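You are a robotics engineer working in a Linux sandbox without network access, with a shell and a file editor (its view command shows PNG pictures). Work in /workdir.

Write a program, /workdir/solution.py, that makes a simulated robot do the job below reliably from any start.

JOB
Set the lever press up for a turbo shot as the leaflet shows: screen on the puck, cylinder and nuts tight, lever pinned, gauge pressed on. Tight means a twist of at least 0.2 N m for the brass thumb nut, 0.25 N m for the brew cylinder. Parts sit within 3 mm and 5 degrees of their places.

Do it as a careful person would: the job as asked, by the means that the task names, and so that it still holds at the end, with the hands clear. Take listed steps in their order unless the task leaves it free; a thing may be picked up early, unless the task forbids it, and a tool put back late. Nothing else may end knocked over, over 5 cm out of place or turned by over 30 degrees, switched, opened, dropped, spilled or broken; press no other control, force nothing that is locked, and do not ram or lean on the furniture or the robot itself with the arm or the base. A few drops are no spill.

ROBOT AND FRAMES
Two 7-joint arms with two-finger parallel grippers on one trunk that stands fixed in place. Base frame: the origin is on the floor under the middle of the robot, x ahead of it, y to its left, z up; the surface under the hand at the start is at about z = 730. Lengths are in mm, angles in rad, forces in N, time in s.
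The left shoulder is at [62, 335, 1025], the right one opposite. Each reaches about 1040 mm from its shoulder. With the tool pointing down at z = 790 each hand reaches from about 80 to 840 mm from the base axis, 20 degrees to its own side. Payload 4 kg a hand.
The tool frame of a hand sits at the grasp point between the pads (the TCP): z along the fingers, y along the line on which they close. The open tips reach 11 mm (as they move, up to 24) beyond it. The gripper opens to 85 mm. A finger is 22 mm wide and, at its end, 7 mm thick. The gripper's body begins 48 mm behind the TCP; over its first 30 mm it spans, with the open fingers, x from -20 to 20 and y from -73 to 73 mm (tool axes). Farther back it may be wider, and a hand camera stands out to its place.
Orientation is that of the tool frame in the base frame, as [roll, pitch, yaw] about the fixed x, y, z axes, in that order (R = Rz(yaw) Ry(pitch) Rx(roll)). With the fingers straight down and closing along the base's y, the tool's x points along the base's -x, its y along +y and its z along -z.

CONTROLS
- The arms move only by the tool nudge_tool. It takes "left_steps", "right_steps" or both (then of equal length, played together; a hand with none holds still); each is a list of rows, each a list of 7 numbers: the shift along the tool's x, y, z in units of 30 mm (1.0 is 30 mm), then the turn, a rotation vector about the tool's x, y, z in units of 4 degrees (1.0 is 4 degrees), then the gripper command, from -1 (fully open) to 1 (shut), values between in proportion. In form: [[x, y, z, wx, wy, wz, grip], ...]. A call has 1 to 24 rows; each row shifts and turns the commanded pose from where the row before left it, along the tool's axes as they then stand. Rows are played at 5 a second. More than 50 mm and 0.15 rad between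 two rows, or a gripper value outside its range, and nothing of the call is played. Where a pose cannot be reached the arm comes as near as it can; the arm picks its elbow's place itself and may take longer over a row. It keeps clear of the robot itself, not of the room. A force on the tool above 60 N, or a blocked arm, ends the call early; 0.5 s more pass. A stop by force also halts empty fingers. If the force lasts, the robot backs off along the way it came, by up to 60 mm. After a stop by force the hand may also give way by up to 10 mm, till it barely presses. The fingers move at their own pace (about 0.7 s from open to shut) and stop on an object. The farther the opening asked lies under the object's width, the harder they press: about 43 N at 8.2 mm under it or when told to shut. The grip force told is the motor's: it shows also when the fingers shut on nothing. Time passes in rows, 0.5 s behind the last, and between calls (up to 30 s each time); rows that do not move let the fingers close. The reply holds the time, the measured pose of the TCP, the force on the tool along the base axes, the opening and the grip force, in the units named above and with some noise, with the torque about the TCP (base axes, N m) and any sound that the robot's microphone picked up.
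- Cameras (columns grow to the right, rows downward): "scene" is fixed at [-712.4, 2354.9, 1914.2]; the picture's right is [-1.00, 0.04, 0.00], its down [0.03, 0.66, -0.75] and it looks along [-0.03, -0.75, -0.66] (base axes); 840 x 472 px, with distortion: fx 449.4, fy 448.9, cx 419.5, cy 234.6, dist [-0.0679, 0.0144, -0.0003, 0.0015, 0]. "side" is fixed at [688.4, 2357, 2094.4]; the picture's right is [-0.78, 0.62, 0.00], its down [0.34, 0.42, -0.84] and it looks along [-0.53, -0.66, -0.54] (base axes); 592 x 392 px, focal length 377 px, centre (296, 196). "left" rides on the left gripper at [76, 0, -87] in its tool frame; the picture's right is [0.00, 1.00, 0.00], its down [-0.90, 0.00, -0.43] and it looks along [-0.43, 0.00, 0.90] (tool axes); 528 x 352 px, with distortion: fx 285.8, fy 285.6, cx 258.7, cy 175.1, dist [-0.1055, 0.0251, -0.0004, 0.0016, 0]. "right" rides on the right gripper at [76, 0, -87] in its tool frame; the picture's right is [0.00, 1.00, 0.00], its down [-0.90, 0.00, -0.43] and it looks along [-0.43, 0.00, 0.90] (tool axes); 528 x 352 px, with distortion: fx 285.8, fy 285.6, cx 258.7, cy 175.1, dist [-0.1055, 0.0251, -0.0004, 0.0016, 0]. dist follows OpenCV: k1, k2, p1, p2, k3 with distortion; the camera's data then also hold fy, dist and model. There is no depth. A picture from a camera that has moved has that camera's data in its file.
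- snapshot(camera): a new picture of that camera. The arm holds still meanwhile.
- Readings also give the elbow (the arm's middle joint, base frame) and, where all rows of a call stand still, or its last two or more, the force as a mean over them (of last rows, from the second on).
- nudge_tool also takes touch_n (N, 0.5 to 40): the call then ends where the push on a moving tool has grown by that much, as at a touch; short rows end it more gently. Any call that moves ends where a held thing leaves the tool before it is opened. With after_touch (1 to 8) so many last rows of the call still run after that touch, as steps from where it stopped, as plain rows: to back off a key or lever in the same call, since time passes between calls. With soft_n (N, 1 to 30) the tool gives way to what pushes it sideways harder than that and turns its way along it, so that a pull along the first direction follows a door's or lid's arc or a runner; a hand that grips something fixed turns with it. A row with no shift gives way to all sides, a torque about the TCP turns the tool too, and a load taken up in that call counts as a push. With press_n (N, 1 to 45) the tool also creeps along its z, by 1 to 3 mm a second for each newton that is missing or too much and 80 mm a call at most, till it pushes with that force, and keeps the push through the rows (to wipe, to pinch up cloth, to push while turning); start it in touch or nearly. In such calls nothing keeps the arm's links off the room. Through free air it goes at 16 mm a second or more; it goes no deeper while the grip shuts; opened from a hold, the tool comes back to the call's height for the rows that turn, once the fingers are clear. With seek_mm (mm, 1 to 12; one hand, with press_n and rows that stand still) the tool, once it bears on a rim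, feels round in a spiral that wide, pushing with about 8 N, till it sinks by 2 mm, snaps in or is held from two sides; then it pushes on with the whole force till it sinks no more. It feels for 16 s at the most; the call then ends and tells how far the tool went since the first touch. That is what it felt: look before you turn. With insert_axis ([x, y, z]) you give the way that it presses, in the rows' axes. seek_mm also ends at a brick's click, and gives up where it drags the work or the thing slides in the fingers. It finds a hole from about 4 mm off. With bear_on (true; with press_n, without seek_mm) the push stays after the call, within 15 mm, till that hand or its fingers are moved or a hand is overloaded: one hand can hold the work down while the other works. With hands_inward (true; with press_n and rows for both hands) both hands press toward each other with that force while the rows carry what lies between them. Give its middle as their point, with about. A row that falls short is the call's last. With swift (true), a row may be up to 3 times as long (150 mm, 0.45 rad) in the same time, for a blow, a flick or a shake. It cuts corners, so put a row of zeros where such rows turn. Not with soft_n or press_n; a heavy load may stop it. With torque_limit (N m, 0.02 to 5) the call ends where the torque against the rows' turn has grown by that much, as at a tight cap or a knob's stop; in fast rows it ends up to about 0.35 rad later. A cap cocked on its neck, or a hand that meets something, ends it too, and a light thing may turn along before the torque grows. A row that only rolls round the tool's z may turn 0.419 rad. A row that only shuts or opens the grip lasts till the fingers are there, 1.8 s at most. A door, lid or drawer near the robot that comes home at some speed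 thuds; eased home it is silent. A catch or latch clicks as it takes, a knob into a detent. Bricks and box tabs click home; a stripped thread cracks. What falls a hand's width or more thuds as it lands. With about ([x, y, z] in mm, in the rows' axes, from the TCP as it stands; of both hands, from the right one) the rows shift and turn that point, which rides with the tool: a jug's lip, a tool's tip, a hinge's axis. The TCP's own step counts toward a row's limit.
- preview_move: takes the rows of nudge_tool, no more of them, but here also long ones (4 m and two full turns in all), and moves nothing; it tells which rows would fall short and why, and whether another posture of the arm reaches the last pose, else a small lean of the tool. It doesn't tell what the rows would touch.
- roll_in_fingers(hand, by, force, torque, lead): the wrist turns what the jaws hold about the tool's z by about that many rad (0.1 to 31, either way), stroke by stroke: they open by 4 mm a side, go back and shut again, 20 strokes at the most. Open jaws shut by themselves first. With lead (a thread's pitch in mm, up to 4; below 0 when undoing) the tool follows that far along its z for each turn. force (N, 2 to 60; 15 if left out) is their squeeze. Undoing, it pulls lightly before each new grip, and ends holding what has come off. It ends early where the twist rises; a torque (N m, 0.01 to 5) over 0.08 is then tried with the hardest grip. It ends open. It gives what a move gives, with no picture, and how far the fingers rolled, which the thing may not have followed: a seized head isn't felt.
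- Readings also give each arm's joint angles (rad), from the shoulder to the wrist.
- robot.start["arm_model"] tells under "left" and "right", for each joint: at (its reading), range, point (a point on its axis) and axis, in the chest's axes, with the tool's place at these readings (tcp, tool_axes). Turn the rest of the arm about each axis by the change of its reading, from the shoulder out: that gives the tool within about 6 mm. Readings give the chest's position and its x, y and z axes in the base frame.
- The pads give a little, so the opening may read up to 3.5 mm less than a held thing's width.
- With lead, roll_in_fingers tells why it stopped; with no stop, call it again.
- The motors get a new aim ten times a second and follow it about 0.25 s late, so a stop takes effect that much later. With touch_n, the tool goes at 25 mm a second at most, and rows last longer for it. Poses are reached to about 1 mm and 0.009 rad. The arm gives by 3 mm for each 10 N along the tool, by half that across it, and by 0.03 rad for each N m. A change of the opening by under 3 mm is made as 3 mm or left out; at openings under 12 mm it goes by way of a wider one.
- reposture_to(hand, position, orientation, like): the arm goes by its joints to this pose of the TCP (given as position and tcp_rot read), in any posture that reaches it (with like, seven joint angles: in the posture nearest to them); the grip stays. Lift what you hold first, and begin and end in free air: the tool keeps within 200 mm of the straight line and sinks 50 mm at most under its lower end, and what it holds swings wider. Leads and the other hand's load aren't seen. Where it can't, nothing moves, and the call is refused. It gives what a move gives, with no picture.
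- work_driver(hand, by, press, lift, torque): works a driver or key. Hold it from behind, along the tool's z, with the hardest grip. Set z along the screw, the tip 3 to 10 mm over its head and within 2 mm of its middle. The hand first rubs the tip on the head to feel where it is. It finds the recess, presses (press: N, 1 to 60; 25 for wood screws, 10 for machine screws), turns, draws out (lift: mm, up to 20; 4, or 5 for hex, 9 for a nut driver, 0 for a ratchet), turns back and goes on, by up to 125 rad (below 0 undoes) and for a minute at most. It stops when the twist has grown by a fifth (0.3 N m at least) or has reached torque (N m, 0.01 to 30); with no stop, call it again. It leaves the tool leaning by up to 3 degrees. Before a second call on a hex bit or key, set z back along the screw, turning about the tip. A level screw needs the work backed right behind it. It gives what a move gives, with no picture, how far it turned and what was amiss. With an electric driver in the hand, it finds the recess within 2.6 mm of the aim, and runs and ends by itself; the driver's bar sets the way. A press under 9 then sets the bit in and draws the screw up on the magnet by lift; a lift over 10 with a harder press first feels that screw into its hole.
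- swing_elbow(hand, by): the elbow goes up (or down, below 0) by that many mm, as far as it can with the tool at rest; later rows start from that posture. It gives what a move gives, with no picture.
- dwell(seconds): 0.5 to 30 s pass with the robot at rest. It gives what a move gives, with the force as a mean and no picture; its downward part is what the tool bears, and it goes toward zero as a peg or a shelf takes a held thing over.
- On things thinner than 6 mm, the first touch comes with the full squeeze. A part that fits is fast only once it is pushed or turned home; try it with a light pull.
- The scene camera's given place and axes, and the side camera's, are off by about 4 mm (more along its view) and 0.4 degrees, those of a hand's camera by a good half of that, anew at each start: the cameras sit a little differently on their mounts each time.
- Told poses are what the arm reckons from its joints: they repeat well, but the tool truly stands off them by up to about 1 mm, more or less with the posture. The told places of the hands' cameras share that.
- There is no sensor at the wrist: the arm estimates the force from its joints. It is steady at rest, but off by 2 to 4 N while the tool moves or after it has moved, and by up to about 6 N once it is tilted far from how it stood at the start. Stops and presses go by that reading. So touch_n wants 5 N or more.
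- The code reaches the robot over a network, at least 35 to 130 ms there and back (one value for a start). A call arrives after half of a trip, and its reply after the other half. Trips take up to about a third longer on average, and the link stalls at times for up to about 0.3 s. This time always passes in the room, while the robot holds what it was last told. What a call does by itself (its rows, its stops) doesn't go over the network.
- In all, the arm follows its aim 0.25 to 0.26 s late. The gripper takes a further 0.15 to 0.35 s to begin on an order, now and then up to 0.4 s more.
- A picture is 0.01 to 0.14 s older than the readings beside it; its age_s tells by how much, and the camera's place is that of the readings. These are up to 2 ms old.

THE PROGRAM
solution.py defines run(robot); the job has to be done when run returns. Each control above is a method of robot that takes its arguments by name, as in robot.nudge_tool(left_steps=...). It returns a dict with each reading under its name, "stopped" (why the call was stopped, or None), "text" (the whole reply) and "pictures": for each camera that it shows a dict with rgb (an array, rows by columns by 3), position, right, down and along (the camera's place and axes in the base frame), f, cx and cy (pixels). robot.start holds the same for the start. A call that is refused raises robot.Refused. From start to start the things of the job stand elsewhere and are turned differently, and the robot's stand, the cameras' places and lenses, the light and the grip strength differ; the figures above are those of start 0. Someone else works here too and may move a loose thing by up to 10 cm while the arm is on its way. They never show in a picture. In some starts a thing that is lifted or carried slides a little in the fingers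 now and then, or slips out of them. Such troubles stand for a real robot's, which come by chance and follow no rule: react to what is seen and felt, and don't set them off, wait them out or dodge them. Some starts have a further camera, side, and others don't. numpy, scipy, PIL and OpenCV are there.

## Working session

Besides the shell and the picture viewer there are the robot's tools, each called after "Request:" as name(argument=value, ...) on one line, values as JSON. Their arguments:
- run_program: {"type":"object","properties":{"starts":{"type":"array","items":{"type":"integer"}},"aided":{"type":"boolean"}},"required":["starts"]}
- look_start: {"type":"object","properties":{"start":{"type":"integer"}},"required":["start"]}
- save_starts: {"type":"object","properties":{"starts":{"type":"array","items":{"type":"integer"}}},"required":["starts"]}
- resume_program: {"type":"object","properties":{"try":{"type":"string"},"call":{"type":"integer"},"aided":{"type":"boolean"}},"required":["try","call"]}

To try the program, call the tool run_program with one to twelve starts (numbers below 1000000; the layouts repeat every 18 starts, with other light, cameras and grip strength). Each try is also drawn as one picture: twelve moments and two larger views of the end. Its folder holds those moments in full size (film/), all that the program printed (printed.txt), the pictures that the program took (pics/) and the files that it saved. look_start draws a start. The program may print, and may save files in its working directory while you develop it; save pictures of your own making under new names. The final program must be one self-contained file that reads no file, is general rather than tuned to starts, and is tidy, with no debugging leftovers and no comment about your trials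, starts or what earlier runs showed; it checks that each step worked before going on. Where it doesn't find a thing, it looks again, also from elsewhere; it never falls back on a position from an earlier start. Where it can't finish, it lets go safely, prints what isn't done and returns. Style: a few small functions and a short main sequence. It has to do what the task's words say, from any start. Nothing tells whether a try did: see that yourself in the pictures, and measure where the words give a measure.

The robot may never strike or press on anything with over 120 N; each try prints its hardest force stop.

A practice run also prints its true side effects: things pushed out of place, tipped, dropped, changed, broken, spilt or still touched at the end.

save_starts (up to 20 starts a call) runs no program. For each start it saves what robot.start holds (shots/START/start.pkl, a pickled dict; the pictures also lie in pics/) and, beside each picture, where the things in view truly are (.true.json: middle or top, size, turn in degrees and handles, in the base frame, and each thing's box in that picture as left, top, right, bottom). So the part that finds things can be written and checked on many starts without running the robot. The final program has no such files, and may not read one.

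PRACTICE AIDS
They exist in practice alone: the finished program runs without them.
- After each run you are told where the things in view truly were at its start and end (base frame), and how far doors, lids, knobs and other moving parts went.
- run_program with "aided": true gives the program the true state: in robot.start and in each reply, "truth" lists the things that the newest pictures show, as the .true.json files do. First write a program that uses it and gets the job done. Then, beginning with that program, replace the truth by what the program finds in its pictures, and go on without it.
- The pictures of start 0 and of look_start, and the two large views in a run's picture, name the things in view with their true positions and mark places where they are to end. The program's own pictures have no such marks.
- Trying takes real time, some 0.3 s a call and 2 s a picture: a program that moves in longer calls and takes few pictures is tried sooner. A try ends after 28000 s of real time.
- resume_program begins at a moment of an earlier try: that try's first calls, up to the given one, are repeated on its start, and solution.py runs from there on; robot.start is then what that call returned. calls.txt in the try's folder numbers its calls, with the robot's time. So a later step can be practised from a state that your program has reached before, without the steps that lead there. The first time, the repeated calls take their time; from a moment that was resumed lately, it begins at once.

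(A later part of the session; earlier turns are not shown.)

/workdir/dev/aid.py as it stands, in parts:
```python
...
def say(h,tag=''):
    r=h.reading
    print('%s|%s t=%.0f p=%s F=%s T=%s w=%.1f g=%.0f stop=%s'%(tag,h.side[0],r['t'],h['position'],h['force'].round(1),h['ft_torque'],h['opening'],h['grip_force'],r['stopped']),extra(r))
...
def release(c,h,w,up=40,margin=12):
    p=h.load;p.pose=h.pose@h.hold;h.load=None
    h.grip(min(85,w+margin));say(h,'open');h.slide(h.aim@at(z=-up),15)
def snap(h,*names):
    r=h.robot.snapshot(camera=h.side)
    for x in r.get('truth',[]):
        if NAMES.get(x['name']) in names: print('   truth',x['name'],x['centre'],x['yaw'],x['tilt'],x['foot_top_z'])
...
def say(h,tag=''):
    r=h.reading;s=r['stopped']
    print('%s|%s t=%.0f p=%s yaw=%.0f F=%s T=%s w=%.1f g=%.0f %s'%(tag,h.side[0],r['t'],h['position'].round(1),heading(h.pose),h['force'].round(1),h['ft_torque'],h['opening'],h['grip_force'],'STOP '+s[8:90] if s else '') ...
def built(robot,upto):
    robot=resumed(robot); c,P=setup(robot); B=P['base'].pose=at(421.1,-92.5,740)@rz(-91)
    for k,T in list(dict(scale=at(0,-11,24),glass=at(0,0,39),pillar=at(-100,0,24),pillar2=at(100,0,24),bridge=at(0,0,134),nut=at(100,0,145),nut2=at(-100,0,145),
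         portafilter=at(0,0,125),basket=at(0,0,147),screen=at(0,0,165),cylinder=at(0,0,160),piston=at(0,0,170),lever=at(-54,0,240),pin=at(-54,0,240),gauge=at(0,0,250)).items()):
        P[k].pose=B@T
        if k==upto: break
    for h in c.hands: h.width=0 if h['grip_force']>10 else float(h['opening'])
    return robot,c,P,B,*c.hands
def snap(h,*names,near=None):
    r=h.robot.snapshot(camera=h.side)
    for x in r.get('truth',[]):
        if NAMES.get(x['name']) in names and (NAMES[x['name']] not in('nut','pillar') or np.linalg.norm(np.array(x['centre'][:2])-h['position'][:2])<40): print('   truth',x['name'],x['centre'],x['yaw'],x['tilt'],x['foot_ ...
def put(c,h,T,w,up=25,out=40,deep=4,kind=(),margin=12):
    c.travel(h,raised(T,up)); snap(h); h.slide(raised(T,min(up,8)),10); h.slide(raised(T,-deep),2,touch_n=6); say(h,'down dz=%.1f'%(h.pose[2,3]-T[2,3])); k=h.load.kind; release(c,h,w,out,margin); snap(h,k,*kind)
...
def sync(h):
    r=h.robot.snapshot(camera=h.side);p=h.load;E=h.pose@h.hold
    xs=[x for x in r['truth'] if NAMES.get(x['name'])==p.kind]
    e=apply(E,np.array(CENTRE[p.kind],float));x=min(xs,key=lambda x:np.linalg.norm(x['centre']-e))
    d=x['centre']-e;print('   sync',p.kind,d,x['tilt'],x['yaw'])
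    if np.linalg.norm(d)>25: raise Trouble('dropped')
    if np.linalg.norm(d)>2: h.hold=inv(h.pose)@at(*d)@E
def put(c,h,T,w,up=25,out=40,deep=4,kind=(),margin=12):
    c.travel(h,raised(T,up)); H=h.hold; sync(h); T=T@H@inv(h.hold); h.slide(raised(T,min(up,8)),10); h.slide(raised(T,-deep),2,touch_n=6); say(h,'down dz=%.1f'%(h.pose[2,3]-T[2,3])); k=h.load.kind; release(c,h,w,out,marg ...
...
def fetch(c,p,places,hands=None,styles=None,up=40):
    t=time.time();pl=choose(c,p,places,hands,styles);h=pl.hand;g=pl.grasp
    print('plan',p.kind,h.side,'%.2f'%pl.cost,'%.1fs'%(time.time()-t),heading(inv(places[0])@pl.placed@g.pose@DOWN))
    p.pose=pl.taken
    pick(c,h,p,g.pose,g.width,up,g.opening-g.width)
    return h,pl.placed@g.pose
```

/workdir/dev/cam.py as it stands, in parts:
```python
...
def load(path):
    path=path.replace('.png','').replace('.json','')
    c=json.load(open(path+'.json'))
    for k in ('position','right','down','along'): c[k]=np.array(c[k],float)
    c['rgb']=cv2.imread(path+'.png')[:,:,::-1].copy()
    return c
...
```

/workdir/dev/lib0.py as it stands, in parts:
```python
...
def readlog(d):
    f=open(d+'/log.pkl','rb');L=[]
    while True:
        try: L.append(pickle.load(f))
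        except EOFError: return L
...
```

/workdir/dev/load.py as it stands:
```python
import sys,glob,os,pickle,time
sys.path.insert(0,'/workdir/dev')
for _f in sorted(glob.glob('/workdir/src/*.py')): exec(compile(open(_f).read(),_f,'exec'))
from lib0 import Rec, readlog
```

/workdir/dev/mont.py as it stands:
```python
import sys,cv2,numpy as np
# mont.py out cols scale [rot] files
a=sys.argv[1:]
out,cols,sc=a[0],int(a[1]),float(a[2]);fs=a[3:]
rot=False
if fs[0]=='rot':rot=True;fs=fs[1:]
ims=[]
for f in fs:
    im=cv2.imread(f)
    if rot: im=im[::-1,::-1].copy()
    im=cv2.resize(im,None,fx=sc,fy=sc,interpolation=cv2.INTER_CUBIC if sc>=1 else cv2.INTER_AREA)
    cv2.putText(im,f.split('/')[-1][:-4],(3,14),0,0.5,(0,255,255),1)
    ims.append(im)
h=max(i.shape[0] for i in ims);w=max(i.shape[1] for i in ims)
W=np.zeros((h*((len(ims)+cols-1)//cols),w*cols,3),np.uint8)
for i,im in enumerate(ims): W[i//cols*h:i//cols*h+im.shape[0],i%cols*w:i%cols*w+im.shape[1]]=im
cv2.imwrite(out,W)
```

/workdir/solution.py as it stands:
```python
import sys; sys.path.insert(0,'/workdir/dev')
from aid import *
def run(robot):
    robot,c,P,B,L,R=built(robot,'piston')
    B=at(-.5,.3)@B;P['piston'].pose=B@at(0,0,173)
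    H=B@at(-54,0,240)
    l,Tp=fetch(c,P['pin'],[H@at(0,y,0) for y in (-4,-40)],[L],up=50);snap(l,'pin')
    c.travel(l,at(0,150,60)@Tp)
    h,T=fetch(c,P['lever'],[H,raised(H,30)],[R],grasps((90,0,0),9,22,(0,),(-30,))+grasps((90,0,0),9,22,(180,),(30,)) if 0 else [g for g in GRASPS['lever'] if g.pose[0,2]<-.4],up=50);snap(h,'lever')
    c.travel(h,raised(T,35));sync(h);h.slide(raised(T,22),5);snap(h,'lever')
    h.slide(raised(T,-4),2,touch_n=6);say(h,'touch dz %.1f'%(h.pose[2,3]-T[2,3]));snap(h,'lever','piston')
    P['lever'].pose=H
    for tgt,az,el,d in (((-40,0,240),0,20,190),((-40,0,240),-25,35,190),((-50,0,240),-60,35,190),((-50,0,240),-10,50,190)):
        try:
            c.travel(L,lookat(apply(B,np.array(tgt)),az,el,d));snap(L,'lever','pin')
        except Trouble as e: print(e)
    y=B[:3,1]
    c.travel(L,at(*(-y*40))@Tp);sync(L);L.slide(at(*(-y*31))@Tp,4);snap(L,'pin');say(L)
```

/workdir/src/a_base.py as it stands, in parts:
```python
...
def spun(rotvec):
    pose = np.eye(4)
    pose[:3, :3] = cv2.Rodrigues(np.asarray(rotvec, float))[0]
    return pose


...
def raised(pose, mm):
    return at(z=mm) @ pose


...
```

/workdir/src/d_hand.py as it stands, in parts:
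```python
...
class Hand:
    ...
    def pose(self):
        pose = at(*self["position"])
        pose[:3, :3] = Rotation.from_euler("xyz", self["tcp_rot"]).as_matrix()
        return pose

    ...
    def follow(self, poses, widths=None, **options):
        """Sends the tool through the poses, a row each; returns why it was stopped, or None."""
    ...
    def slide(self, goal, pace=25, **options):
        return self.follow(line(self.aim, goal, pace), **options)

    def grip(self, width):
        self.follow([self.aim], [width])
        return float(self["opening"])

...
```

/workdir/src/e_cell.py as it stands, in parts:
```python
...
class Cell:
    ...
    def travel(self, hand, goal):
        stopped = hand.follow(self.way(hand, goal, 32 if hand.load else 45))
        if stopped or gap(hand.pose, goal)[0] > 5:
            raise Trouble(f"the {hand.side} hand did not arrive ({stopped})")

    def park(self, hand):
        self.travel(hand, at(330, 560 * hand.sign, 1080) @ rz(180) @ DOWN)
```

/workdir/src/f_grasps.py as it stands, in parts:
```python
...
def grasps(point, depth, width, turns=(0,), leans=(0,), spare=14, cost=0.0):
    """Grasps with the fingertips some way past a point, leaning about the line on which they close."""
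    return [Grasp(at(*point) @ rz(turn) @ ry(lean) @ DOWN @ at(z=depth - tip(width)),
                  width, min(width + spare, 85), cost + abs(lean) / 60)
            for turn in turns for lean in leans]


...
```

Request:
resume_program(try="022_start71", call=164, aided=true)

```text
start 71: the program crashed; ended at 284 s after 0 calls; force stops 0; side effects: none; picture: runs/024_start71/film.png
truly, at the start (base frame, mm): press base middle [413.0, -92.0, 822.0], turned -91.0 degrees; slim scale middle [276.0, -29.0, 747.0], turned -30.0 degrees; shot glass middle [335.0, 234.0, 771.0], turned -43.0 degrees; walnut pillar middle [524.0, 281.0, 795.0], turned -91.0 degrees; walnut pillar middle [523.0, 219.0, 795.0], turned -91.0 degrees; red press bridge middle [432.0, 188.0, 805.0], turned -91.0 degrees; press portafilter middle [335.0, -265.0, 762.0], turned -91.0 degrees; tamped basket middle [290.0, -359.0, 752.0], turned -91.0 degrees; small puck screen middle [288.0, -451.0, 753.0], turned -91.0 degrees; press piston middle [388.0, -459.0, 783.0], turned -91.0 degrees; press lever middle [518.0, -308.0, 759.0], turned -91.0 degrees; hinge pin middle [226.0, 126.0, 738.0], turned -179.0 degrees; brass thumb nut middle [338.0, 114.0, 747.0], turned -30.0 degrees; brass thumb nut middle [557.0, -7.0, 747.0], turned -170.0 degrees; brew cylinder middle [390.0, -363.0, 768.0], turned -91.0 degrees; pressure gauge middle [324.0, -522.0, 742.0], turned -157.0 degrees
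truly, at the end (base frame, mm): press base middle [413.0, -92.0, 822.0], turned -91.0 degrees; slim scale middle [410.0, -93.0, 775.0], turned -91.0 degrees; walnut pillar middle [423.0, 8.0, 819.0], turned -91.0 degrees; walnut pillar middle [419.0, -192.0, 819.0], turned -91.0 degrees; red press bridge middle [421.0, -92.0, 931.0], turned -91.0 degrees; press portafilter middle [367.0, -89.0, 886.0], turned -94.0 degrees; press piston middle [421.0, -92.0, 956.0], turned -46.0 degrees; press lever middle [518.0, -308.0, 759.0], turned -91.0 degrees; hinge pin middle [226.0, 126.0, 738.0], turned -179.0 degrees; brass thumb nut middle [338.0, 114.0, 747.0], turned -30.0 degrees; brew cylinder middle [420.0, -93.0, 929.0], turned -28.0 degrees; pressure gauge middle [324.0, -522.0, 742.0], turned -157.0 degrees; press parts board middle [401.0, -92.0, 746.0], turned -91.0 degrees; red towel middle [345.0, 500.0, 749.0], its own corners [[366.0, 522.0, 731.0], [409.0, 400.0, 732.0], [368.0, 393.0, 731.0], [245.0, 560.0, 731.0]], 32% lying open; cream tray middle [610.0, 520.0, 745.0], turned 0.0 degrees; press leaflet middle [769.0, 113.0, 863.0], turned -76.0 degrees
Traceback (most recent call last):
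  File "solution.py", line 7, in run
    l,Tp=fetch(c,P['pin'],[H@at(0,y,0) for y in (-4,-40)],[L],up=50);snap(l,'pin')
         ~~~~~^^^^^^^^^^^^^^^^^^^^^^^^^^^^^^^^^^^^^^^^^^^^^^^^^^^^^^
  File "/workdir/dev/aid.py", line 115, in fetch
    t=time.time();pl=choose(c,p,places,hands,styles);h=pl.hand;g=pl.grasp
                                                       ^^^^^^^
AttributeError: 'NoneType' object has no attribute 'hand'
```

```bash
cd /workdir; python3 dev/truth_table.py | cut -c1-330 | head -40; cat dev/truth_table.py; python3 -c "
import json,glob
d=json.load(open(glob.glob('shots/71/pics/*scene.true.json')[0]))
for x in d['things']:
    if x['name'] in ('hinge pin','press lever'): print(x)"
```

```text
press base 0:(319,152,822|y176 t0) 1:(462,5,822|y-90 t0) 2:(450,-52,822|y-88 t0) 3:(462,-79,822|y-91 t0) 4:(409,3,822|y-90 t0) 5:(504,-52,822|y-89 t0) 6:(442,-2,822|y-88 t0) 7:(509,7,822|y-91 t0) 8:(411,6,822|y-89 t0) 9:(545,57,822|y-88 t0) 10:(506,60,822|y17 t0) 11:(462,5,822|y-90 t0) 12:(453,29,822|y-92 t0) 13:(412,105,822|y-9
slim scale 0:(290,287,747|y-90 t0) 1:(365,190,747|y-90 t0) 2:(347,130,747|y-88 t0) 3:(303,53,747|y-15 t0) 4:(267,175,747|y-64 t0) 5:(404,131,747|y-89 t0) 6:(302,142,747|y175 t0) 7:(654,25,747|y-172 t0) 8:(312,190,747|y-89 t0) 9:(414,235,747|y-65 t0) 10:(362,219,747|y-89 t0) 11:(365,190,747|y-90 t0) 12:(363,217,747|y-92 t0) 13:(3
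shot glass 0:(235,443,771|y159 t0) 1:(314,276,771|y57 t0) 2:(341,320,771|y-178 t0) 3:(328,241,771|y13 t0) 4:(263,377,771|y82 t0) 5:(366,330,771|y-131 t0) 6:(312,374,771|y129 t0) 7:(354,241,771|y2 t0) 8:(298,332,771|y-111 t0) 9:(448,363,771|y149 t0) 10:(316,299,771|y-144 t0) 11:(344,384,771|y66 t0) 12:(302,378,771|y78 t0) 13:(283
walnut pillar 0:(491,476,795|y-90 t0) 0:(491,414,795|y-90 t0) 1:(565,380,795|y-90 t0) 1:(565,318,795|y-90 t0) 2:(541,326,795|y-88 t0) 2:(543,264,795|y-88 t0) 3:(569,295,795|y-91 t0) 3:(569,233,795|y-91 t0) 4:(512,378,795|y-90 t0) 4:(512,316,795|y-90 t0) 5:(601,324,795|y-89 t0) 5:(602,262,795|y-89 t0) 6:(530,377,795|y-88 t0) 6:(5
red press bridge 0:(401,381,805|y-90 t0) 1:(475,285,805|y-90 t0) 2:(454,228,805|y-88 t0) 3:(440,212,801|y83 t7) 4:(393,320,803|y97 t10) 5:(513,228,805|y-89 t0) 6:(444,278,805|y-88 t0) 7:(506,321,803|y75 t3) 8:(421,286,805|y-89 t0) 9:(549,338,805|y-88 t0) 10:(471,316,805|y-89 t0) 11:(475,285,805|y-90 t0) 12:(476,308,805|y-92 t0) 
press portafilter 0:(358,-57,762|y70 t0) 1:(388,-170,762|y-90 t0) 2:(381,-230,762|y-88 t0) 3:(386,-253,762|y-91 t0) 4:(334,-172,762|y-90 t0) 5:(432,-229,762|y-89 t0) 6:(375,-180,762|y-88 t0) 7:(432,-167,762|y-91 t0) 8:(339,-170,762|y-89 t0) 9:(478,-120,762|y-88 t0) 10:(390,-140,762|y-89 t0) 11:(388,-170,762|y-90 t0) 12:(372,-144
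tamped basket 0:(266,-167,752|y-90 t0) 1:(345,-265,752|y-90 t0) 2:(302,-344,752|y-172 t0) 3:(342,-348,752|y-91 t0) 4:(291,-267,752|y-90 t0) 5:(391,-324,752|y-89 t0) 6:(326,-286,752|y-124 t0) 7:(371,-260,752|y-169 t0) 8:(297,-265,752|y-89 t0) 9:(414,-231,752|y172 t0) 10:(334,-232,752|y148 t0) 11:(316,-270,752|y19 t0) 12:(287,-245
small puck screen 0:(265,-259,753|y-90 t0) 1:(345,-357,753|y-90 t0) 2:(344,-418,753|y-88 t0) 3:(341,-440,753|y-91 t0) 4:(291,-359,753|y-90 t0) 5:(392,-416,753|y-89 t0) 6:(340,-369,753|y-88 t0) 7:(386,-353,753|y-91 t0) 8:(297,-357,753|y-89 t0) 9:(441,-308,753|y-88 t0) 10:(350,-328,753|y-89 t0) 11:(345,-357,753|y-90 t0) 12:(322,-3
press piston 0:(502,-292,783|y133 t0) 1:(352,-439,777|y70 t18) 2:(480,-552,748|y-93 t98) 3:(467,-451,783|y105 t0) 4:(456,-441,777|y179 t19) 5:(523,-458,783|y-131 t0) 6:(481,-362,783|y153 t0) 7:(475,-491,748|y-167 t98) 8:(546,-396,783|y171 t0) 9:(520,-347,783|y172 t0) 10:(478,-337,783|y130 t0) 11:(482,-409,783|y76 t0) 12:(403,-36
press lever 0:(548,-64,748|y119 t11) 1:(572,-209,759|y-90 t0) 2:(566,-263,759|y-88 t0) 3:(641,-312,742|y-76 t150) 4:(551,-213,753|y-68 t19) 5:(617,-265,759|y-89 t0) 6:(561,-212,759|y-88 t0) 7:(615,-209,759|y-91 t0) 8:(555,-203,751|y-114 t6) 9:(712,-122,741|y-88 t158) 10:(575,-177,759|y-89 t0) 11:(572,-209,759|y-90 t0) 12:(555,-1
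hinge pin 0:(260,43,751|y-90 t0) 1:(295,43,748|y-21 t0) 2:(336,40,748|y109 t0) 3:(336,-74,748|y-52 t0) 4:(550,-84,748|y-88 t0) 6:(602,63,738|y23 t67) 7:(361,57,748|y59 t0) 8:(296,126,748|y-151 t0) 9:(443,137,748|y33 t0) 10:(323,86,748|y-16 t0) 11:(600,42,748|y-132 t0) 12:(562,0,748|y6 t0) 13:(295,193,748|y-85 t0) 14:(698,-143,73
brass thumb nut 0:(518,367,747|y72 t0) 0:(525,158,747|y-66 t0) 1:(491,432,744|y-145 t36) 1:(585,9,747|y-103 t0) 2:(583,214,747|y-148 t0) 2:(335,-139,747|y36 t0) 3:(541,145,747|y44 t0) 3:(572,67,747|y118 t0) 4:(527,432,743|y85 t28) 4:(555,-30,747|y79 t0) 5:(654,322,744|y159 t33) 5:(617,94,747|y-101 t0) 6:(593,218,742|y10 t25) 6:(
brew cylinder 0:(366,-170,768|y-90 t0) 1:(503,-289,768|y-176 t0) 2:(441,-325,768|y-88 t0) 3:(464,-353,768|y-99 t0) 4:(391,-269,768|y-90 t0) 5:(542,-334,768|y-46 t0) 6:(467,-258,768|y-87 t0) 7:(556,-263,768|y-179 t0) 8:(400,-283,768|y-14 t0) 9:(538,-215,768|y-88 t0) 10:(502,-245,768|y134 t0) 11:(497,-271,768|y-134 t0) 12:(426,-24
pressure gauge 0:(505,-211,751|y-115 t0) 1:(548,-425,746|y-170 t48) 2:(498,-399,751|y156 t0) 3:(528,-490,751|y-4 t0) 4:(506,-369,751|y-90 t0) 5:(656,-447,751|y52 t0) 6:(585,-398,751|y-123 t0) 7:(574,-409,751|y162 t0) 8:(460,-412,751|y141 t0) 9:(661,-370,742|y86 t5) 10:(612,-328,751|y135 t0) 11:(595,-361,751|y89 t0) 12:(501,-359,
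press parts board 5:(492,-53,746|y-89 t0) 15:(450,-45,746|y-90 t0) 17:(401,-92,746|y-91 t0)
import json,glob,pickle,os,collections
A=collections.defaultdict(list)
for s in range(18):
    T={}
    for f in glob.glob(f'shots/{s}/pics/*.true.json'):
        for x in json.load(open(f))['things']:
            T[(x['name'],tuple(x['centre']))]=x
    for (n,c),x in T.items():
        A[n].append('%d:(%d,%d,%d|y%d t%d)'%(s,*c,x['yaw'],x['tilt']))
for n,v in A.items(): print(n,' '.join(v))
{'name': 'press lever', 'centre': [518.0, -308.0, 759.0], 'size': [211.0, 22.0, 22.0], 'yaw': -91.0, 'tilt': 0, 'foot_top_z': [748.0, 770.0], 'box': [674, 305, 705, 338]}
{'name': 'hinge pin', 'centre': [226.0, 126.0, 738.0], 'size': [16.0, 42.0, 16.0], 'yaw': -179.0, 'tilt': 113, 'foot_top_z': [728.0, 748.0], 'box': [543, 238, 551, 247]}
```

```bash
cd /workdir; python3 dev/truth_table.py | grep -E "^(press lever|hinge pin|brass thumb|pressure gauge|press piston)"; cat > dev/dry.py <<'E'
"""python3 dev/dry.py RUNDIR_or_start : plays solution.py on a perfect, empty robot to find planning errors"""
import sys,runpy,os; sys.path.insert(0,'/workdir/dev')
from load import *
import aid
class Dry:
    Refused=Exception
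    def __init__(s,start): s.start=start; s.r=dict(start); s.r['truth']=[]; s.r['stopped']=None; s.r['text']=''
    def nudge_tool(s,**k):
        r=s.r=dict(s.r)
        for h in('left','right'):
            if h+'_steps' not in k: continue
            T=at(*r[h+'_position']);T[:3,:3]=Rotation.from_euler('xyz',r[h+'_tcp_rot']).as_matrix()
            for w in k[h+'_steps']:
                S=spun(np.radians(np.array(w[3:6])*4));S[:3,3]=np.array(w[:3])*30;T=T@S
            r[h+'_position']=T[:3,3].tolist();r[h+'_tcp_rot']=Rotation.from_matrix(T[:3,:3]).as_euler('xyz').tolist()
            r[h+'_opening']=max((1-w[6])*42.5,16);r['t']+=.5+.2*len(k[h+'_steps'])
        return r
    def snapshot(s,**k): return s.r
    def dwell(s,**k): return s.r
if __name__=='__main__':
    L=readlog(sys.argv[1]);st=[r for n,k,r in L if n!='snapshot'][-1];st=dict(st);st['arm_model']=pickle.load(open('/workdir/shots/71/start.pkl','rb'))['arm_model']
    aid.sync=lambda h:None; aid.refresh=lambda h,p:None
    os.chdir('/tmp');runpy.run_path('/workdir/solution.py')['run'](Dry(st))
E
python3 - <<'E'
s=open('/workdir/solution.py').read()
s=s.replace("    l,Tp=fetch(","""    l,T=fetch(c,P['pin'],[at(310,60,748)@rz(-90)],[L],grasps((0,0,0),5,42,(0,180),(0,10,-10)));put(c,l,T,42);P['pin'].pose=at(310,60,748)@rz(-90)
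    l,Tp=fetch(""")
open('/workdir/solution.py','w').write(s)
E
python3 dev/dry.py runs/022_start71 2>&1 | cut -c1-120 | tail -30
```

```text
press piston 0:(502,-292,783|y133 t0) 1:(352,-439,777|y70 t18) 2:(480,-552,748|y-93 t98) 3:(467,-451,783|y105 t0) 4:(456,-441,777|y179 t19) 5:(523,-458,783|y-131 t0) 6:(481,-362,783|y153 t0) 7:(475,-491,748|y-167 t98) 8:(546,-396,783|y171 t0) 9:(520,-347,783|y172 t0) 10:(478,-337,783|y130 t0) 11:(482,-409,783|y76 t0) 12:(403,-364,783|y-66 t0) 13:(427,-288,783|y-140 t0) 14:(497,-504,783|y143 t0) 15:(485,-452,783|y-141 t0) 16:(570,-411,783|y99 t0) 17:(388,-459,783|y-91 t0)
press lever 0:(548,-64,748|y119 t11) 1:(572,-209,759|y-90 t0) 2:(566,-263,759|y-88 t0) 3:(641,-312,742|y-76 t150) 4:(551,-213,753|y-68 t19) 5:(617,-265,759|y-89 t0) 6:(561,-212,759|y-88 t0) 7:(615,-209,759|y-91 t0) 8:(555,-203,751|y-114 t6) 9:(712,-122,741|y-88 t158) 10:(575,-177,759|y-89 t0) 11:(572,-209,759|y-90 t0) 12:(555,-190,759|y-92 t0) 13:(576,-53,751|y-178 t0) 14:(695,-373,747|y176 t6) 15:(572,-259,759|y-90 t0) 16:(733,-235,751|y156 t0) 17:(518,-308,759|y-91 t0)
hinge pin 0:(260,43,751|y-90 t0) 1:(295,43,748|y-21 t0) 2:(336,40,748|y109 t0) 3:(336,-74,748|y-52 t0) 4:(550,-84,748|y-88 t0) 6:(602,63,738|y23 t67) 7:(361,57,748|y59 t0) 8:(296,126,748|y-151 t0) 9:(443,137,748|y33 t0) 10:(323,86,748|y-16 t0) 11:(600,42,748|y-132 t0) 12:(562,0,748|y6 t0) 13:(295,193,748|y-85 t0) 14:(698,-143,738|y-176 t149) 15:(344,63,748|y92 t0) 16:(433,-64,748|y47 t67)
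brass thumb nut 0:(518,367,747|y72 t0) 0:(525,158,747|y-66 t0) 1:(491,432,744|y-145 t36) 1:(585,9,747|y-103 t0) 2:(583,214,747|y-148 t0) 2:(335,-139,747|y36 t0) 3:(541,145,747|y44 t0) 3:(572,67,747|y118 t0) 4:(527,432,743|y85 t28) 4:(555,-30,747|y79 t0) 5:(654,322,744|y159 t33) 5:(617,94,747|y-101 t0) 6:(593,218,742|y10 t25) 6:(555,161,747|y-144 t0) 7:(405,364,747|y67 t0) 7:(549,166,747|y150 t0) 8:(517,261,747|y-129 t0) 8:(541,118,747|y157 t0) 9:(450,439,747|y80 t0) 9:(382,141,747|y-115 t0) 10:(559,453,747|y-15 t0) 10:(567,220,747|y-89 t0) 11:(617,401,744|y38 t37) 11:(340,97,747|y-113 t0) 12:(347,285,747|y169 t0) 12:(613,83,743|y161 t28) 13:(347,506,747|y165 t0) 13:(225,249,742|y-78 t22) 14:(557,336,743|y143 t30) 14:(630,42,747|y-30 t0) 15:(596,-46,747|y-170 t0) 16:(510,401,747|y-176 t0) 16:(500,-28,747|y10 t0) 17:(338,114,747|y-30 t0) 17:(557,-7,747|y-170 t0)
pressure gauge 0:(505,-211,751|y-115 t0) 1:(548,-425,746|y-170 t48) 2:(498,-399,751|y156 t0) 3:(528,-490,751|y-4 t0) 4:(506,-369,751|y-90 t0) 5:(656,-447,751|y52 t0) 6:(585,-398,751|y-123 t0) 7:(574,-409,751|y162 t0) 8:(460,-412,751|y141 t0) 9:(661,-370,742|y86 t5) 10:(612,-328,751|y135 t0) 11:(595,-361,751|y89 t0) 12:(501,-359,751|y0 t0) 13:(557,-178,751|y139 t0) 14:(596,-493,751|y-174 t0) 15:(569,-451,751|y73 t0) 16:(665,-326,751|y27 t0) 17:(324,-522,742|y-157 t5)
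plan pin left 1.84 0.1s -7.82154062487196e-32
grip pin|l t=289 p=[227.5 126.  755. ] yaw=1 F=[ 0.2  0.3 -0.6] T=[-0.03 -0.06 -0.12] w=16.0 g=0  
lifted|l t=291 p=[227.5 126.  805. ] yaw=1 F=[ 0.2  0.3 -0.6] T=[-0.03 -0.06 -0.12] w=16.0 g=0  
down dz=-4.0|l t=296 p=[310.   65.8 760. ] yaw=90 F=[ 0.2  0.3 -0.6] T=[-0.03 -0.06 -0.12] w=16.0 g=0  
open|l t=297 p=[310.   65.8 760. ] yaw=90 F=[ 0.2  0.3 -0.6] T=[-0.03 -0.06 -0.12] w=54.0 g=0  
plan pin left 2.07 0.1s -90.00000000000001
grip pin|l t=304 p=[292.   60.  766.2] yaw=0 F=[ 0.2  0.3 -0.6] T=[-0.03 -0.06 -0.12] w=16.0 g=0  
lifted|l t=305 p=[292.   60.  826.2] yaw=0 F=[ 0.2  0.3 -0.6] T=[-0.03 -0.06 -0.12] w=16.0 g=0  
plan lever right 1.49 0.0s 180.0
grip lever|r t=317 p=[ 518.  -307.4  771.9] yaw=-91 F=[ 0.  -0.6  0.9] T=[ 0.01  0.05 -0.01] w=16.0 g=0  
lifted|r t=318 p=[ 518.  -307.4  831.9] yaw=-91 F=[ 0.  -0.6  0.9] T=[ 0.01  0.05 -0.01] w=16.0 g=0  
touch dz -4.0|r t=326 p=[ 419.8 -135.6  988.9] yaw=-91 F=[ 0.  -0.6  0.9] T=[ 0.01  0.05 -0.01] w=16.0 g=0  
|l t=372 p=[368.9 -19.7 984.7] yaw=-1 F=[ 0.2  0.3 -0.6] T=[-0.03 -0.06 -0.12] w=16.0 g=0  
```

Request:
resume_program(try="022_start71", call=164, aided=true)

```text
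start 71: the program ran to its end; ended at 387 s after 55 calls; force stops 0; side effects: lp lever is still touched; lp pin is still touched; picture: runs/025_start71/film.png
truly, at the start (base frame, mm): press base middle [413.0, -92.0, 822.0], turned -91.0 degrees; slim scale middle [276.0, -29.0, 747.0], turned -30.0 degrees; shot glass middle [335.0, 234.0, 771.0], turned -43.0 degrees; walnut pillar middle [524.0, 281.0, 795.0], turned -91.0 degrees; walnut pillar middle [523.0, 219.0, 795.0], turned -91.0 degrees; red press bridge middle [432.0, 188.0, 805.0], turned -91.0 degrees; press portafilter middle [335.0, -265.0, 762.0], turned -91.0 degrees; tamped basket middle [290.0, -359.0, 752.0], turned -91.0 degrees; small puck screen middle [288.0, -451.0, 753.0], turned -91.0 degrees; press piston middle [388.0, -459.0, 783.0], turned -91.0 degrees; press lever middle [518.0, -308.0, 759.0], turned -91.0 degrees; hinge pin middle [226.0, 126.0, 738.0], turned -179.0 degrees; brass thumb nut middle [338.0, 114.0, 747.0], turned -30.0 degrees; brass thumb nut middle [557.0, -7.0, 747.0], turned -170.0 degrees; brew cylinder middle [390.0, -363.0, 768.0], turned -91.0 degrees; pressure gauge middle [324.0, -522.0, 742.0], turned -157.0 degrees
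truly, at the end (base frame, mm): press base middle [413.0, -92.0, 822.0], turned -91.0 degrees; slim scale middle [410.0, -92.0, 775.0], turned -91.0 degrees; shot glass middle [418.0, -89.0, 814.0], turned -44.0 degrees; walnut pillar middle [423.0, 8.0, 819.0], turned -91.0 degrees; walnut pillar middle [419.0, -192.0, 819.0], turned -91.0 degrees; red press bridge middle [421.0, -92.0, 931.0], turned -91.0 degrees; press portafilter middle [367.0, -89.0, 886.0], turned -94.0 degrees; press piston middle [421.0, -92.0, 956.0], turned -46.0 degrees; press lever middle [420.0, -136.0, 979.0], turned -91.0 degrees; hinge pin middle [387.0, -38.0, 980.0], turned 89.0 degrees; brass thumb nut middle [338.0, 114.0, 747.0], turned -30.0 degrees; brass thumb nut middle [557.0, -7.0, 747.0], turned -170.0 degrees; brew cylinder middle [420.0, -92.0, 929.0], turned -28.0 degrees; pressure gauge middle [324.0, -522.0, 742.0], turned -157.0 degrees; press parts board middle [401.0, -92.0, 746.0], turned -91.0 degrees; press leaflet middle [769.0, 113.0, 863.0], turned -76.0 degrees
plan pin left 1.84 0.1s -7.82154062487196e-32
grip pin|l t=292 p=[227.7 126.4 755.3] yaw=1 F=[-0.3  0.4 -0.2] T=[-0.05  0.01  0.06] w=42.2 g=39  
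lifted|l t=294 p=[227.7 126.6 805.9] yaw=1 F=[-1.4 -0.6 -0.9] T=[ 0.1  -0.19 -0.16] w=42.2 g=40  
   sync pin [ 0.26 -0.83  0.42] 98 -89.0
down dz=1.1|l t=300 p=[309.6  65.4 765.1] yaw=90 F=[-0.5 -0.7  0.8] T=[ 0.14  0.08 -0.12] w=42.2 g=39 STOP in row 7 (left hand): the force on the tool changed by as much as was asked; the c 
open|l t=301 p=[309.4  65.4 765.1] yaw=90 F=[-0.4 -1.1  0.1] T=[ 0.2   0.1  -0.12] w=53.7 g=0  
   truth hinge pin [310.0, 64.0, 748.0] 90.0 60 [737.0, 759.0]
plan pin left 2.07 0.1s -90.00000000000001
   MOVED pin [0. 4. 0.]
grip pin|l t=311 p=[291.5  64.2 766.1] yaw=0 F=[-0.3 -0.7  1.1] T=[ 0.04 -0.02  0.02] w=5.4 g=38  
lifted|l t=312 p=[292.3  63.6 826.3] yaw=0 F=[-0.6 -0.5 -0.1] T=[ 0.12 -0.03 -0.16] w=5.4 g=38  
   truth hinge pin [311.0, 63.0, 808.0] 90.0 63 [798.0, 819.0]
plan lever right 1.49 0.0s 180.0
grip lever|r t=326 p=[ 517.6 -308.3  771.7] yaw=-91 F=[ 1.5 -0.3  2.4] T=[ 0.1   0.27 -0.14] w=22.4 g=40  
lifted|r t=329 p=[ 518.7 -307.4  831.9] yaw=-91 F=[ 1.1 -1.2 -0.1] T=[ 0.13  0.28 -0.01] w=22.4 g=40  
   truth press lever [518.0, -308.0, 819.0] -91.0 0 [808.0, 830.0]
   sync lever [-0.17  0.87 -0.22] 0 -91.0
   truth press lever [420.0, -136.0, 1002.0] -91.0 0 [991.0, 1013.0]
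touch dz -0.7|r t=337 p=[ 420.2 -135.4  992.2] yaw=-91 F=[ 1.9 -0.8  2.1] T=[-0.03  0.28  0.02] w=22.4 g=40 STOP in row 14 (right hand): the force on the tool changed by as much as was asked; the 
   truth press piston [421.0, -92.0, 956.0] -46.0 0 [913.0, 999.0]
   truth press lever [420.0, -136.0, 979.0] -91.0 0 [968.0, 991.0]
   truth press lever [420.0, -136.0, 979.0] -91.0 0 [968.0, 991.0]
   truth hinge pin [357.0, -53.0, 1009.0] -144.0 71 [987.0, 1032.0]
   truth press lever [420.0, -136.0, 979.0] -91.0 0 [968.0, 991.0]
   truth hinge pin [372.0, -30.0, 1026.0] -159.0 67 [1007.0, 1046.0]
   truth press lever [420.0, -136.0, 979.0] -91.0 0 [968.0, 991.0]
   truth hinge pin [395.0, 4.0, 1026.0] 166.0 67 [1006.0, 1045.0]
   truth press lever [420.0, -136.0, 979.0] -91.0 0 [968.0, 991.0]
   truth hinge pin [381.0, -35.0, 1038.0] -126.0 64 [1023.0, 1054.0]
   sync pin [ 0.85  0.08 -0.2 ] 11 89.0
   truth hinge pin [387.0, -38.0, 980.0] 89.0 11 [971.0, 989.0]
|l t=387 p=[368.5 -19.7 985. ] yaw=-1 F=[ 1.6  0.6 -2. ] T=[-0.06  0.32 -0.43] w=5.4 g=38
```

```bash
cd /workdir; tail -1 runs/025_start71/calls.txt; python3 dev/mont.py v/a.png 3 1 $(ls runs/025_start71/pics/*{left,right}.png | sort | tail -9)
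```

```text
219 387.0 s snapshot
```

View /workdir/v/a.png

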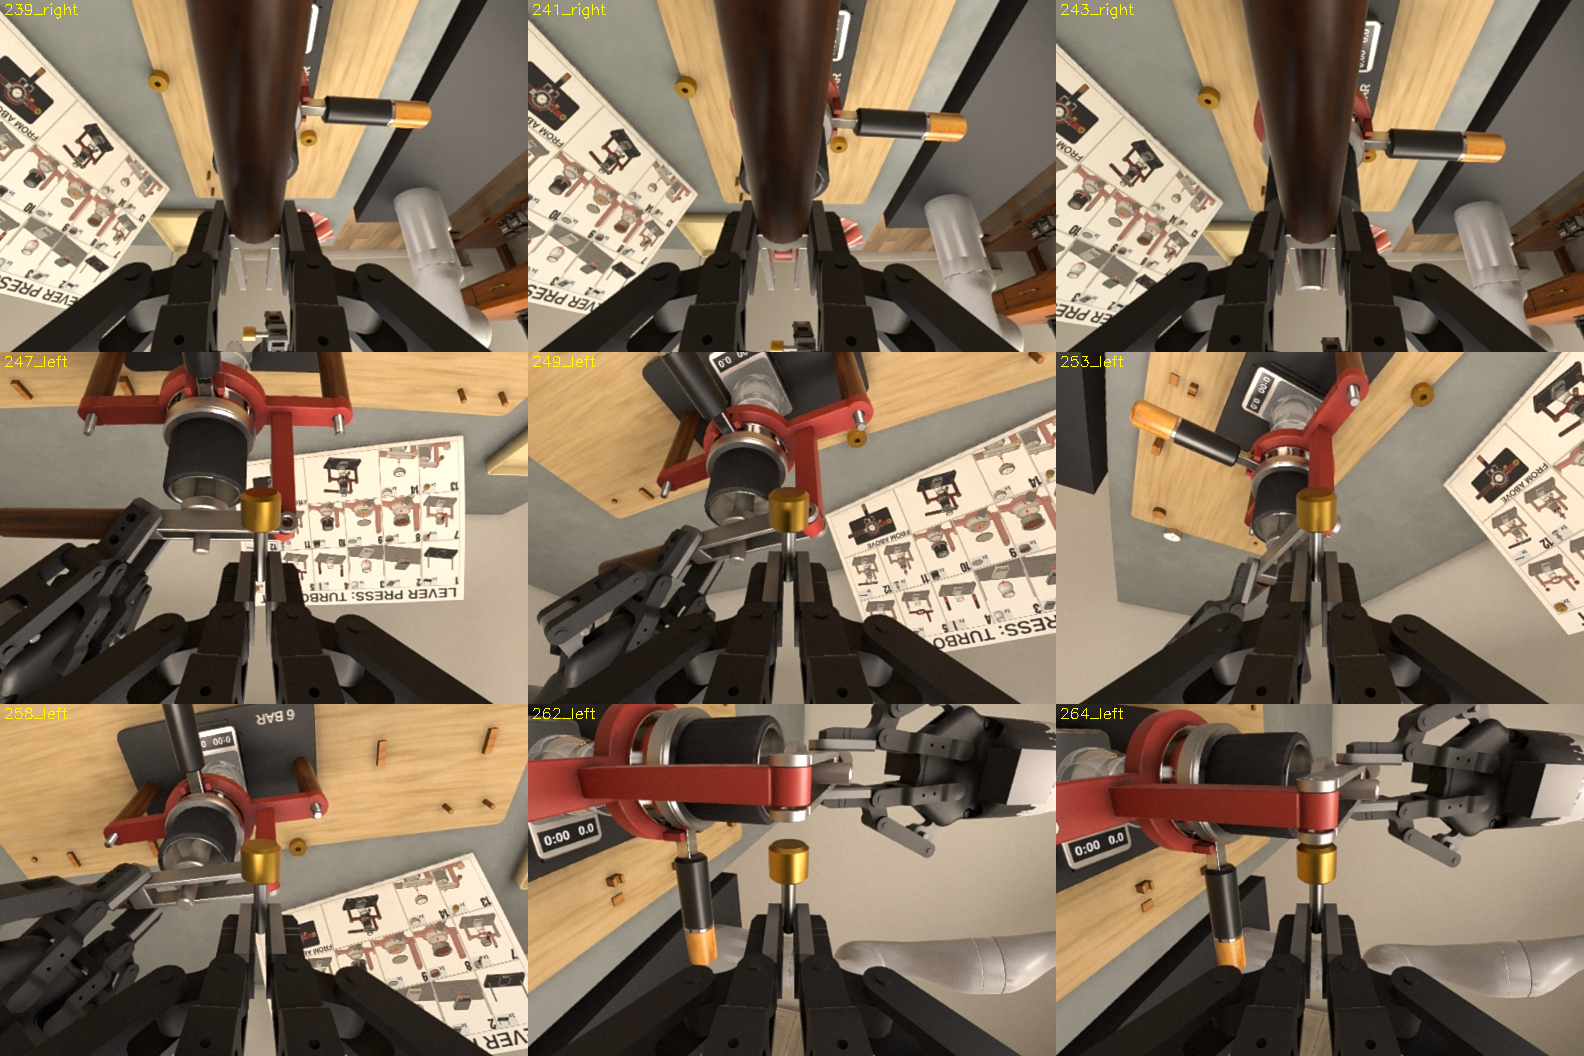

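```bash
cd /workdir; sed -n 175,182p runs/025_start71/calls.txt; cat > solution.py <<'E'
import sys; sys.path.insert(0,'/workdir/dev')
from aid import *
def run(robot):
    robot,c,P,B,L,R=built(robot,'piston')
    B=at(-.5,.3)@B;P['piston'].pose=B@at(0,0,173)
    H=B@at(-54,0,240);P['pin'].pose=at(310,64,748)@rz(90)
    h,T=fetch(c,P['lever'],[H,raised(H,30)],[R],[g for g in GRASPS['lever'] if g.pose[0,2]<-.4],up=50);snap(h,'lever')
    l,Tp=fetch(c,P['pin'],[H@at(0,y,0) for y in (-4,-40)],[L],up=50);snap(l,'pin')
    c.travel(h,raised(T,35));sync(h);h.slide(raised(T,22),5)
    h.slide(raised(T,-4),2,touch_n=6);say(h,'touch dz %.1f'%(h.pose[2,3]-T[2,3]));snap(h,'lever','piston')
    P['lever'].pose=H
    y=B[:3,1]
    c.travel(L,at(*(-y*42))@Tp);sync(L);L.slide(at(*(-y*32))@Tp,4);snap(L,'pin');say(L)
    ax=(Tp[:3,:3].T@y).round(3).tolist();print(ax)
    L.follow([L.aim]*3,press_n=10,seek_mm=3,insert_axis=ax);say(L,'seek');say(R);snap(L,'pin','lever','base')
E
python3 dev/dry.py runs/022_start71 2>&1 | cut -c1-120 | tail -30
```

```text
175 300.7 s nudge_tool
176 301.9 s nudge_tool
177 301.9 s snapshot
178 303.6 s nudge_tool
179 306.7 s nudge_tool
180 306.8 s snapshot
181 307.6 s nudge_tool
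182 307.6 s snapshot
plan lever right 1.49 0.0s 180.0
grip lever|r t=293 p=[ 518.  -307.4  771.9] yaw=-91 F=[ 0.  -0.6  0.9] T=[ 0.01  0.05 -0.01] w=16.0 g=0  
lifted|r t=294 p=[ 518.  -307.4  831.9] yaw=-91 F=[ 0.  -0.6  0.9] T=[ 0.01  0.05 -0.01] w=16.0 g=0  
plan pin left 0.46 0.0s 90.0
grip pin|l t=300 p=[328.   64.  766.2] yaw=0 F=[ 0.2  0.3 -0.6] T=[-0.03 -0.06 -0.12] w=16.0 g=0  
lifted|l t=302 p=[328.   64.  826.2] yaw=0 F=[ 0.2  0.3 -0.6] T=[-0.03 -0.06 -0.12] w=16.0 g=0  
touch dz -4.0|r t=309 p=[ 419.8 -135.6  988.9] yaw=-91 F=[ 0.  -0.6  0.9] T=[ 0.01  0.05 -0.01] w=16.0 g=0  
|l t=318 p=[367.6 -37.3 998.2] yaw=179 F=[ 0.2  0.3 -0.6] T=[-0.03 -0.06 -0.12] w=16.0 g=0  
[-1.0, 0.0, 0.0]
seek|l t=319 p=[367.6 -37.3 998.2] yaw=179 F=[ 0.2  0.3 -0.6] T=[-0.03 -0.06 -0.12] w=16.0 g=0  
|r t=309 p=[ 419.8 -135.6  988.9] yaw=-91 F=[ 0.  -0.6  0.9] T=[ 0.01  0.05 -0.01] w=16.0 g=0  
```

Request:
resume_program(try="025_start71", call=177, aided=true)

```text
start 71: the program ran to its end; ended at 345 s after 27 calls; force stops 0; side effects: lp lever is still touched; lp pin is still touched; picture: runs/026_start71/film.png
truly, at the start (base frame, mm): press base middle [413.0, -92.0, 822.0], turned -91.0 degrees; slim scale middle [276.0, -29.0, 747.0], turned -30.0 degrees; shot glass middle [335.0, 234.0, 771.0], turned -43.0 degrees; walnut pillar middle [524.0, 281.0, 795.0], turned -91.0 degrees; walnut pillar middle [523.0, 219.0, 795.0], turned -91.0 degrees; red press bridge middle [432.0, 188.0, 805.0], turned -91.0 degrees; press portafilter middle [335.0, -265.0, 762.0], turned -91.0 degrees; tamped basket middle [290.0, -359.0, 752.0], turned -91.0 degrees; small puck screen middle [288.0, -451.0, 753.0], turned -91.0 degrees; press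 piston middle [388.0, -459.0, 783.0], turned -91.0 degrees; press lever middle [518.0, -308.0, 759.0], turned -91.0 degrees; hinge pin middle [226.0, 126.0, 738.0], turned -179.0 degrees; brass thumb nut middle [338.0, 114.0, 747.0], turned -30.0 degrees; brass thumb nut middle [557.0, -7.0, 747.0], turned -170.0 degrees; brew cylinder middle [390.0, -363.0, 768.0], turned -91.0 degrees; pressure gauge middle [324.0, -522.0, 742.0], turned -157.0 degrees
truly, at the end (base frame, mm): press base middle [413.0, -92.0, 822.0], turned -91.0 degrees; slim scale middle [410.0, -93.0, 775.0], turned -91.0 degrees; shot glass middle [418.0, -89.0, 814.0], turned -44.0 degrees; walnut pillar middle [423.0, 8.0, 819.0], turned -91.0 degrees; walnut pillar middle [419.0, -192.0, 819.0], turned -91.0 degrees; red press bridge middle [424.0, -92.0, 931.0], turned -91.0 degrees; press portafilter middle [367.0, -89.0, 889.0], turned -94.0 degrees; press piston middle [425.0, -92.0, 956.0], turned -46.0 degrees; press lever middle [423.0, -138.0, 980.0], turned -93.0 degrees; hinge pin middle [423.0, -39.0, 981.0], turned -89.0 degrees; brass thumb nut middle [338.0, 114.0, 747.0], turned -30.0 degrees; brass thumb nut middle [557.0, -7.0, 747.0], turned -170.0 degrees; brew cylinder middle [423.0, -93.0, 929.0], turned -27.0 degrees; pressure gauge middle [324.0, -522.0, 742.0], turned -157.0 degrees; press parts board middle [401.0, -92.0, 746.0], turned -91.0 degrees; press leaflet middle [769.0, 113.0, 863.0], turned -76.0 degrees
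plan lever right 1.49 0.0s 180.0
grip lever|r t=313 p=[ 518.5 -307.4  772.1] yaw=-91 F=[2.4 0.2 1.4] T=[-0.21  0.3  -0.06] w=22.4 g=40  
lifted|r t=314 p=[ 518.  -307.6  832.2] yaw=-91 F=[ 1.2 -0.7 -0.9] T=[ 0.18  0.36 -0.32] w=22.4 g=40  
   truth press lever [518.0, -308.0, 819.0] -91.0 0 [808.0, 830.0]
plan pin left 0.46 0.0s 90.0
grip pin|l t=322 p=[328.   63.9 766. ] yaw=0 F=[ 0.9 -0.7  1.7] T=[0.11 0.1  0.06] w=15.6 g=40  
lifted|l t=323 p=[327.7  64.3 825.7] yaw=-0 F=[ 0.9 -1.   0.8] T=[ 0.08  0.13 -0.23] w=15.6 g=40  
   truth hinge pin [310.0, 64.0, 808.0] 90.0 65 [797.0, 818.0]
   sync lever [ 0.17 -0.23 -0.22] 1 -91.0
touch dz -0.4|r t=332 p=[ 420.6 -136.5  992.5] yaw=-91 F=[1.4 0.6 1.2] T=[-0.08  0.36 -0.01] w=22.4 g=40 STOP in row 13 (right hand): the force on the tool changed by as much as was asked; the 
   truth press piston [421.0, -92.0, 956.0] -46.0 0 [913.0, 999.0]
   truth press lever [421.0, -137.0, 979.0] -91.0 1 [967.0, 991.0]
   sync pin [-0.03 -0.29  0.34] 65 -91.0
   truth hinge pin [385.0, -39.0, 980.0] -91.0 65 [969.0, 990.0]
|l t=340 p=[367.5 -37.6 997.5] yaw=179 F=[-1.6 -1.5  0.5] T=[ 0.08 -0.12  0.02] w=15.6 g=40  
[-1.0, 0.0, 0.0]
seek|l t=345 p=[405.2 -37.9 999. ] yaw=179 F=[-1.3  0.3  1.6] T=[-0.12  0.08 -0.08] w=15.6 g=40 STOP in row 3 (left hand): it sank and bears again, or is held from two sides; the comm the left tool went since the first touch: [23.8, -0.7, 0.4] / 
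|r t=332 p=[ 420.6 -136.5  992.5] yaw=-91 F=[1.4 0.6 1.2] T=[-0.08  0.36 -0.01] w=22.4 g=40 STOP in row 13 (right hand): the force on the tool changed by as much as was asked; the 
   truth press base [413.0, -92.0, 822.0] -91.0 0 [740.0, 903.0]
   truth press lever [423.0, -138.0, 980.0] -93.0 0 [969.0, 992.0]
   truth hinge pin [423.0, -39.0, 981.0] -89.0 64 [970.0, 992.0]
```

```bash
cd /workdir; tail -4 runs/026_start71/calls.txt; python3 dev/mont.py v/a.png 3 1 $(ls runs/026_start71/pics/*left.png | sort | tail -3)
```

```text
201 340.2 s nudge_tool
202 340.2 s snapshot
203 344.7 s nudge_tool
204 344.7 s snapshot
```

View /workdir/v/a.png

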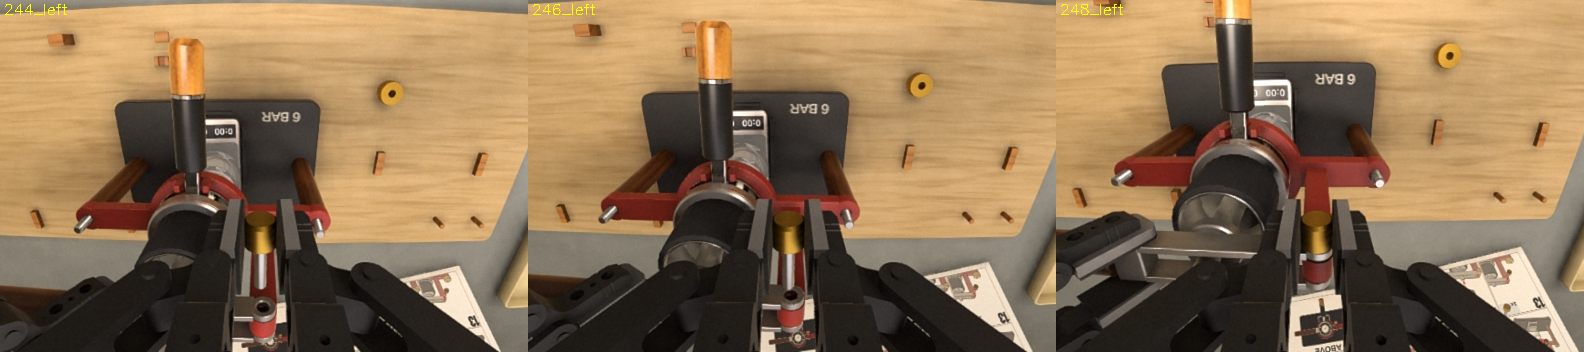

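```bash
cd /workdir; cat > solution.py <<'E'
import sys; sys.path.insert(0,'/workdir/dev')
from aid import *
def run(robot):
    robot,c,P,B,L,R=built(robot,'pin')
    B=at(-.3,.3)@B;P['piston'].pose=B@at(0,0,173)
    P['pin'].pose=B@at(-54,-4,240)
    L.grip(30);say(L);L.slide(raised(L.aim,40));R.grip(36);say(R);snap(L,'pin','lever');R.slide(R.aim@at(z=-40));c.park(L)
    P['gauge'].pose=at(324,-522,731)@rz(-157)
    h,T=fetch(c,P['gauge'],[B@at(0,0,z) for z in (250,280)],[R],up=50);snap(h,'gauge')
    c.travel(h,raised(T,25));sync(h);h.slide(raised(T,12),5);snap(h,'gauge','piston')
    h.slide(raised(T,-8),2,touch_n=6);say(h,'touch dz %.1f'%(h.pose[2,3]-T[2,3]));snap(h,'gauge')
    for f in (6,10,15,20,30,40):
        h.follow([h.aim]*8,press_n=f);say(h,'press%d'%f);snap(h,'gauge')
    release(c,h,39,40,16);snap(h,'gauge','piston','pin','lever')
E
python3 dev/dry.py runs/026_start71 2>&1 | cut -c1-120 | tail -12
```

```text
|r t=347 p=[ 423.1 -136.9  993.6] yaw=-92 F=[1.3 0.1 0.3] T=[-0.16  0.3  -0.2 ] w=36.0 g=40  
plan gauge right 0.01 0.0s -59.99999999999999
grip gauge|r t=359 p=[ 324.  -522.   760.4] yaw=-37 F=[1.3 0.1 0.3] T=[-0.16  0.3  -0.2 ] w=16.0 g=40  
lifted|r t=361 p=[ 324.  -522.   820.4] yaw=-37 F=[1.3 0.1 0.3] T=[-0.16  0.3  -0.2 ] w=16.0 g=40  
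touch dz -8.0|r t=370 p=[ 420.8  -92.2 1011.4] yaw=29 F=[1.3 0.1 0.3] T=[-0.16  0.3  -0.2 ] w=16.0 g=40  
press6|r t=372 p=[ 420.8  -92.2 1011.4] yaw=29 F=[1.3 0.1 0.3] T=[-0.16  0.3  -0.2 ] w=16.0 g=40  
press10|r t=374 p=[ 420.8  -92.2 1011.4] yaw=29 F=[1.3 0.1 0.3] T=[-0.16  0.3  -0.2 ] w=16.0 g=40  
press15|r t=376 p=[ 420.8  -92.2 1011.4] yaw=29 F=[1.3 0.1 0.3] T=[-0.16  0.3  -0.2 ] w=16.0 g=40  
press20|r t=378 p=[ 420.8  -92.2 1011.4] yaw=29 F=[1.3 0.1 0.3] T=[-0.16  0.3  -0.2 ] w=16.0 g=40  
press30|r t=380 p=[ 420.8  -92.2 1011.4] yaw=29 F=[1.3 0.1 0.3] T=[-0.16  0.3  -0.2 ] w=16.0 g=40  
press40|r t=382 p=[ 420.8  -92.2 1011.4] yaw=29 F=[1.3 0.1 0.3] T=[-0.16  0.3  -0.2 ] w=16.0 g=40  
open|r t=383 p=[ 420.8  -92.2 1011.4] yaw=29 F=[1.3 0.1 0.3] T=[-0.16  0.3  -0.2 ] w=55.0 g=40  
```

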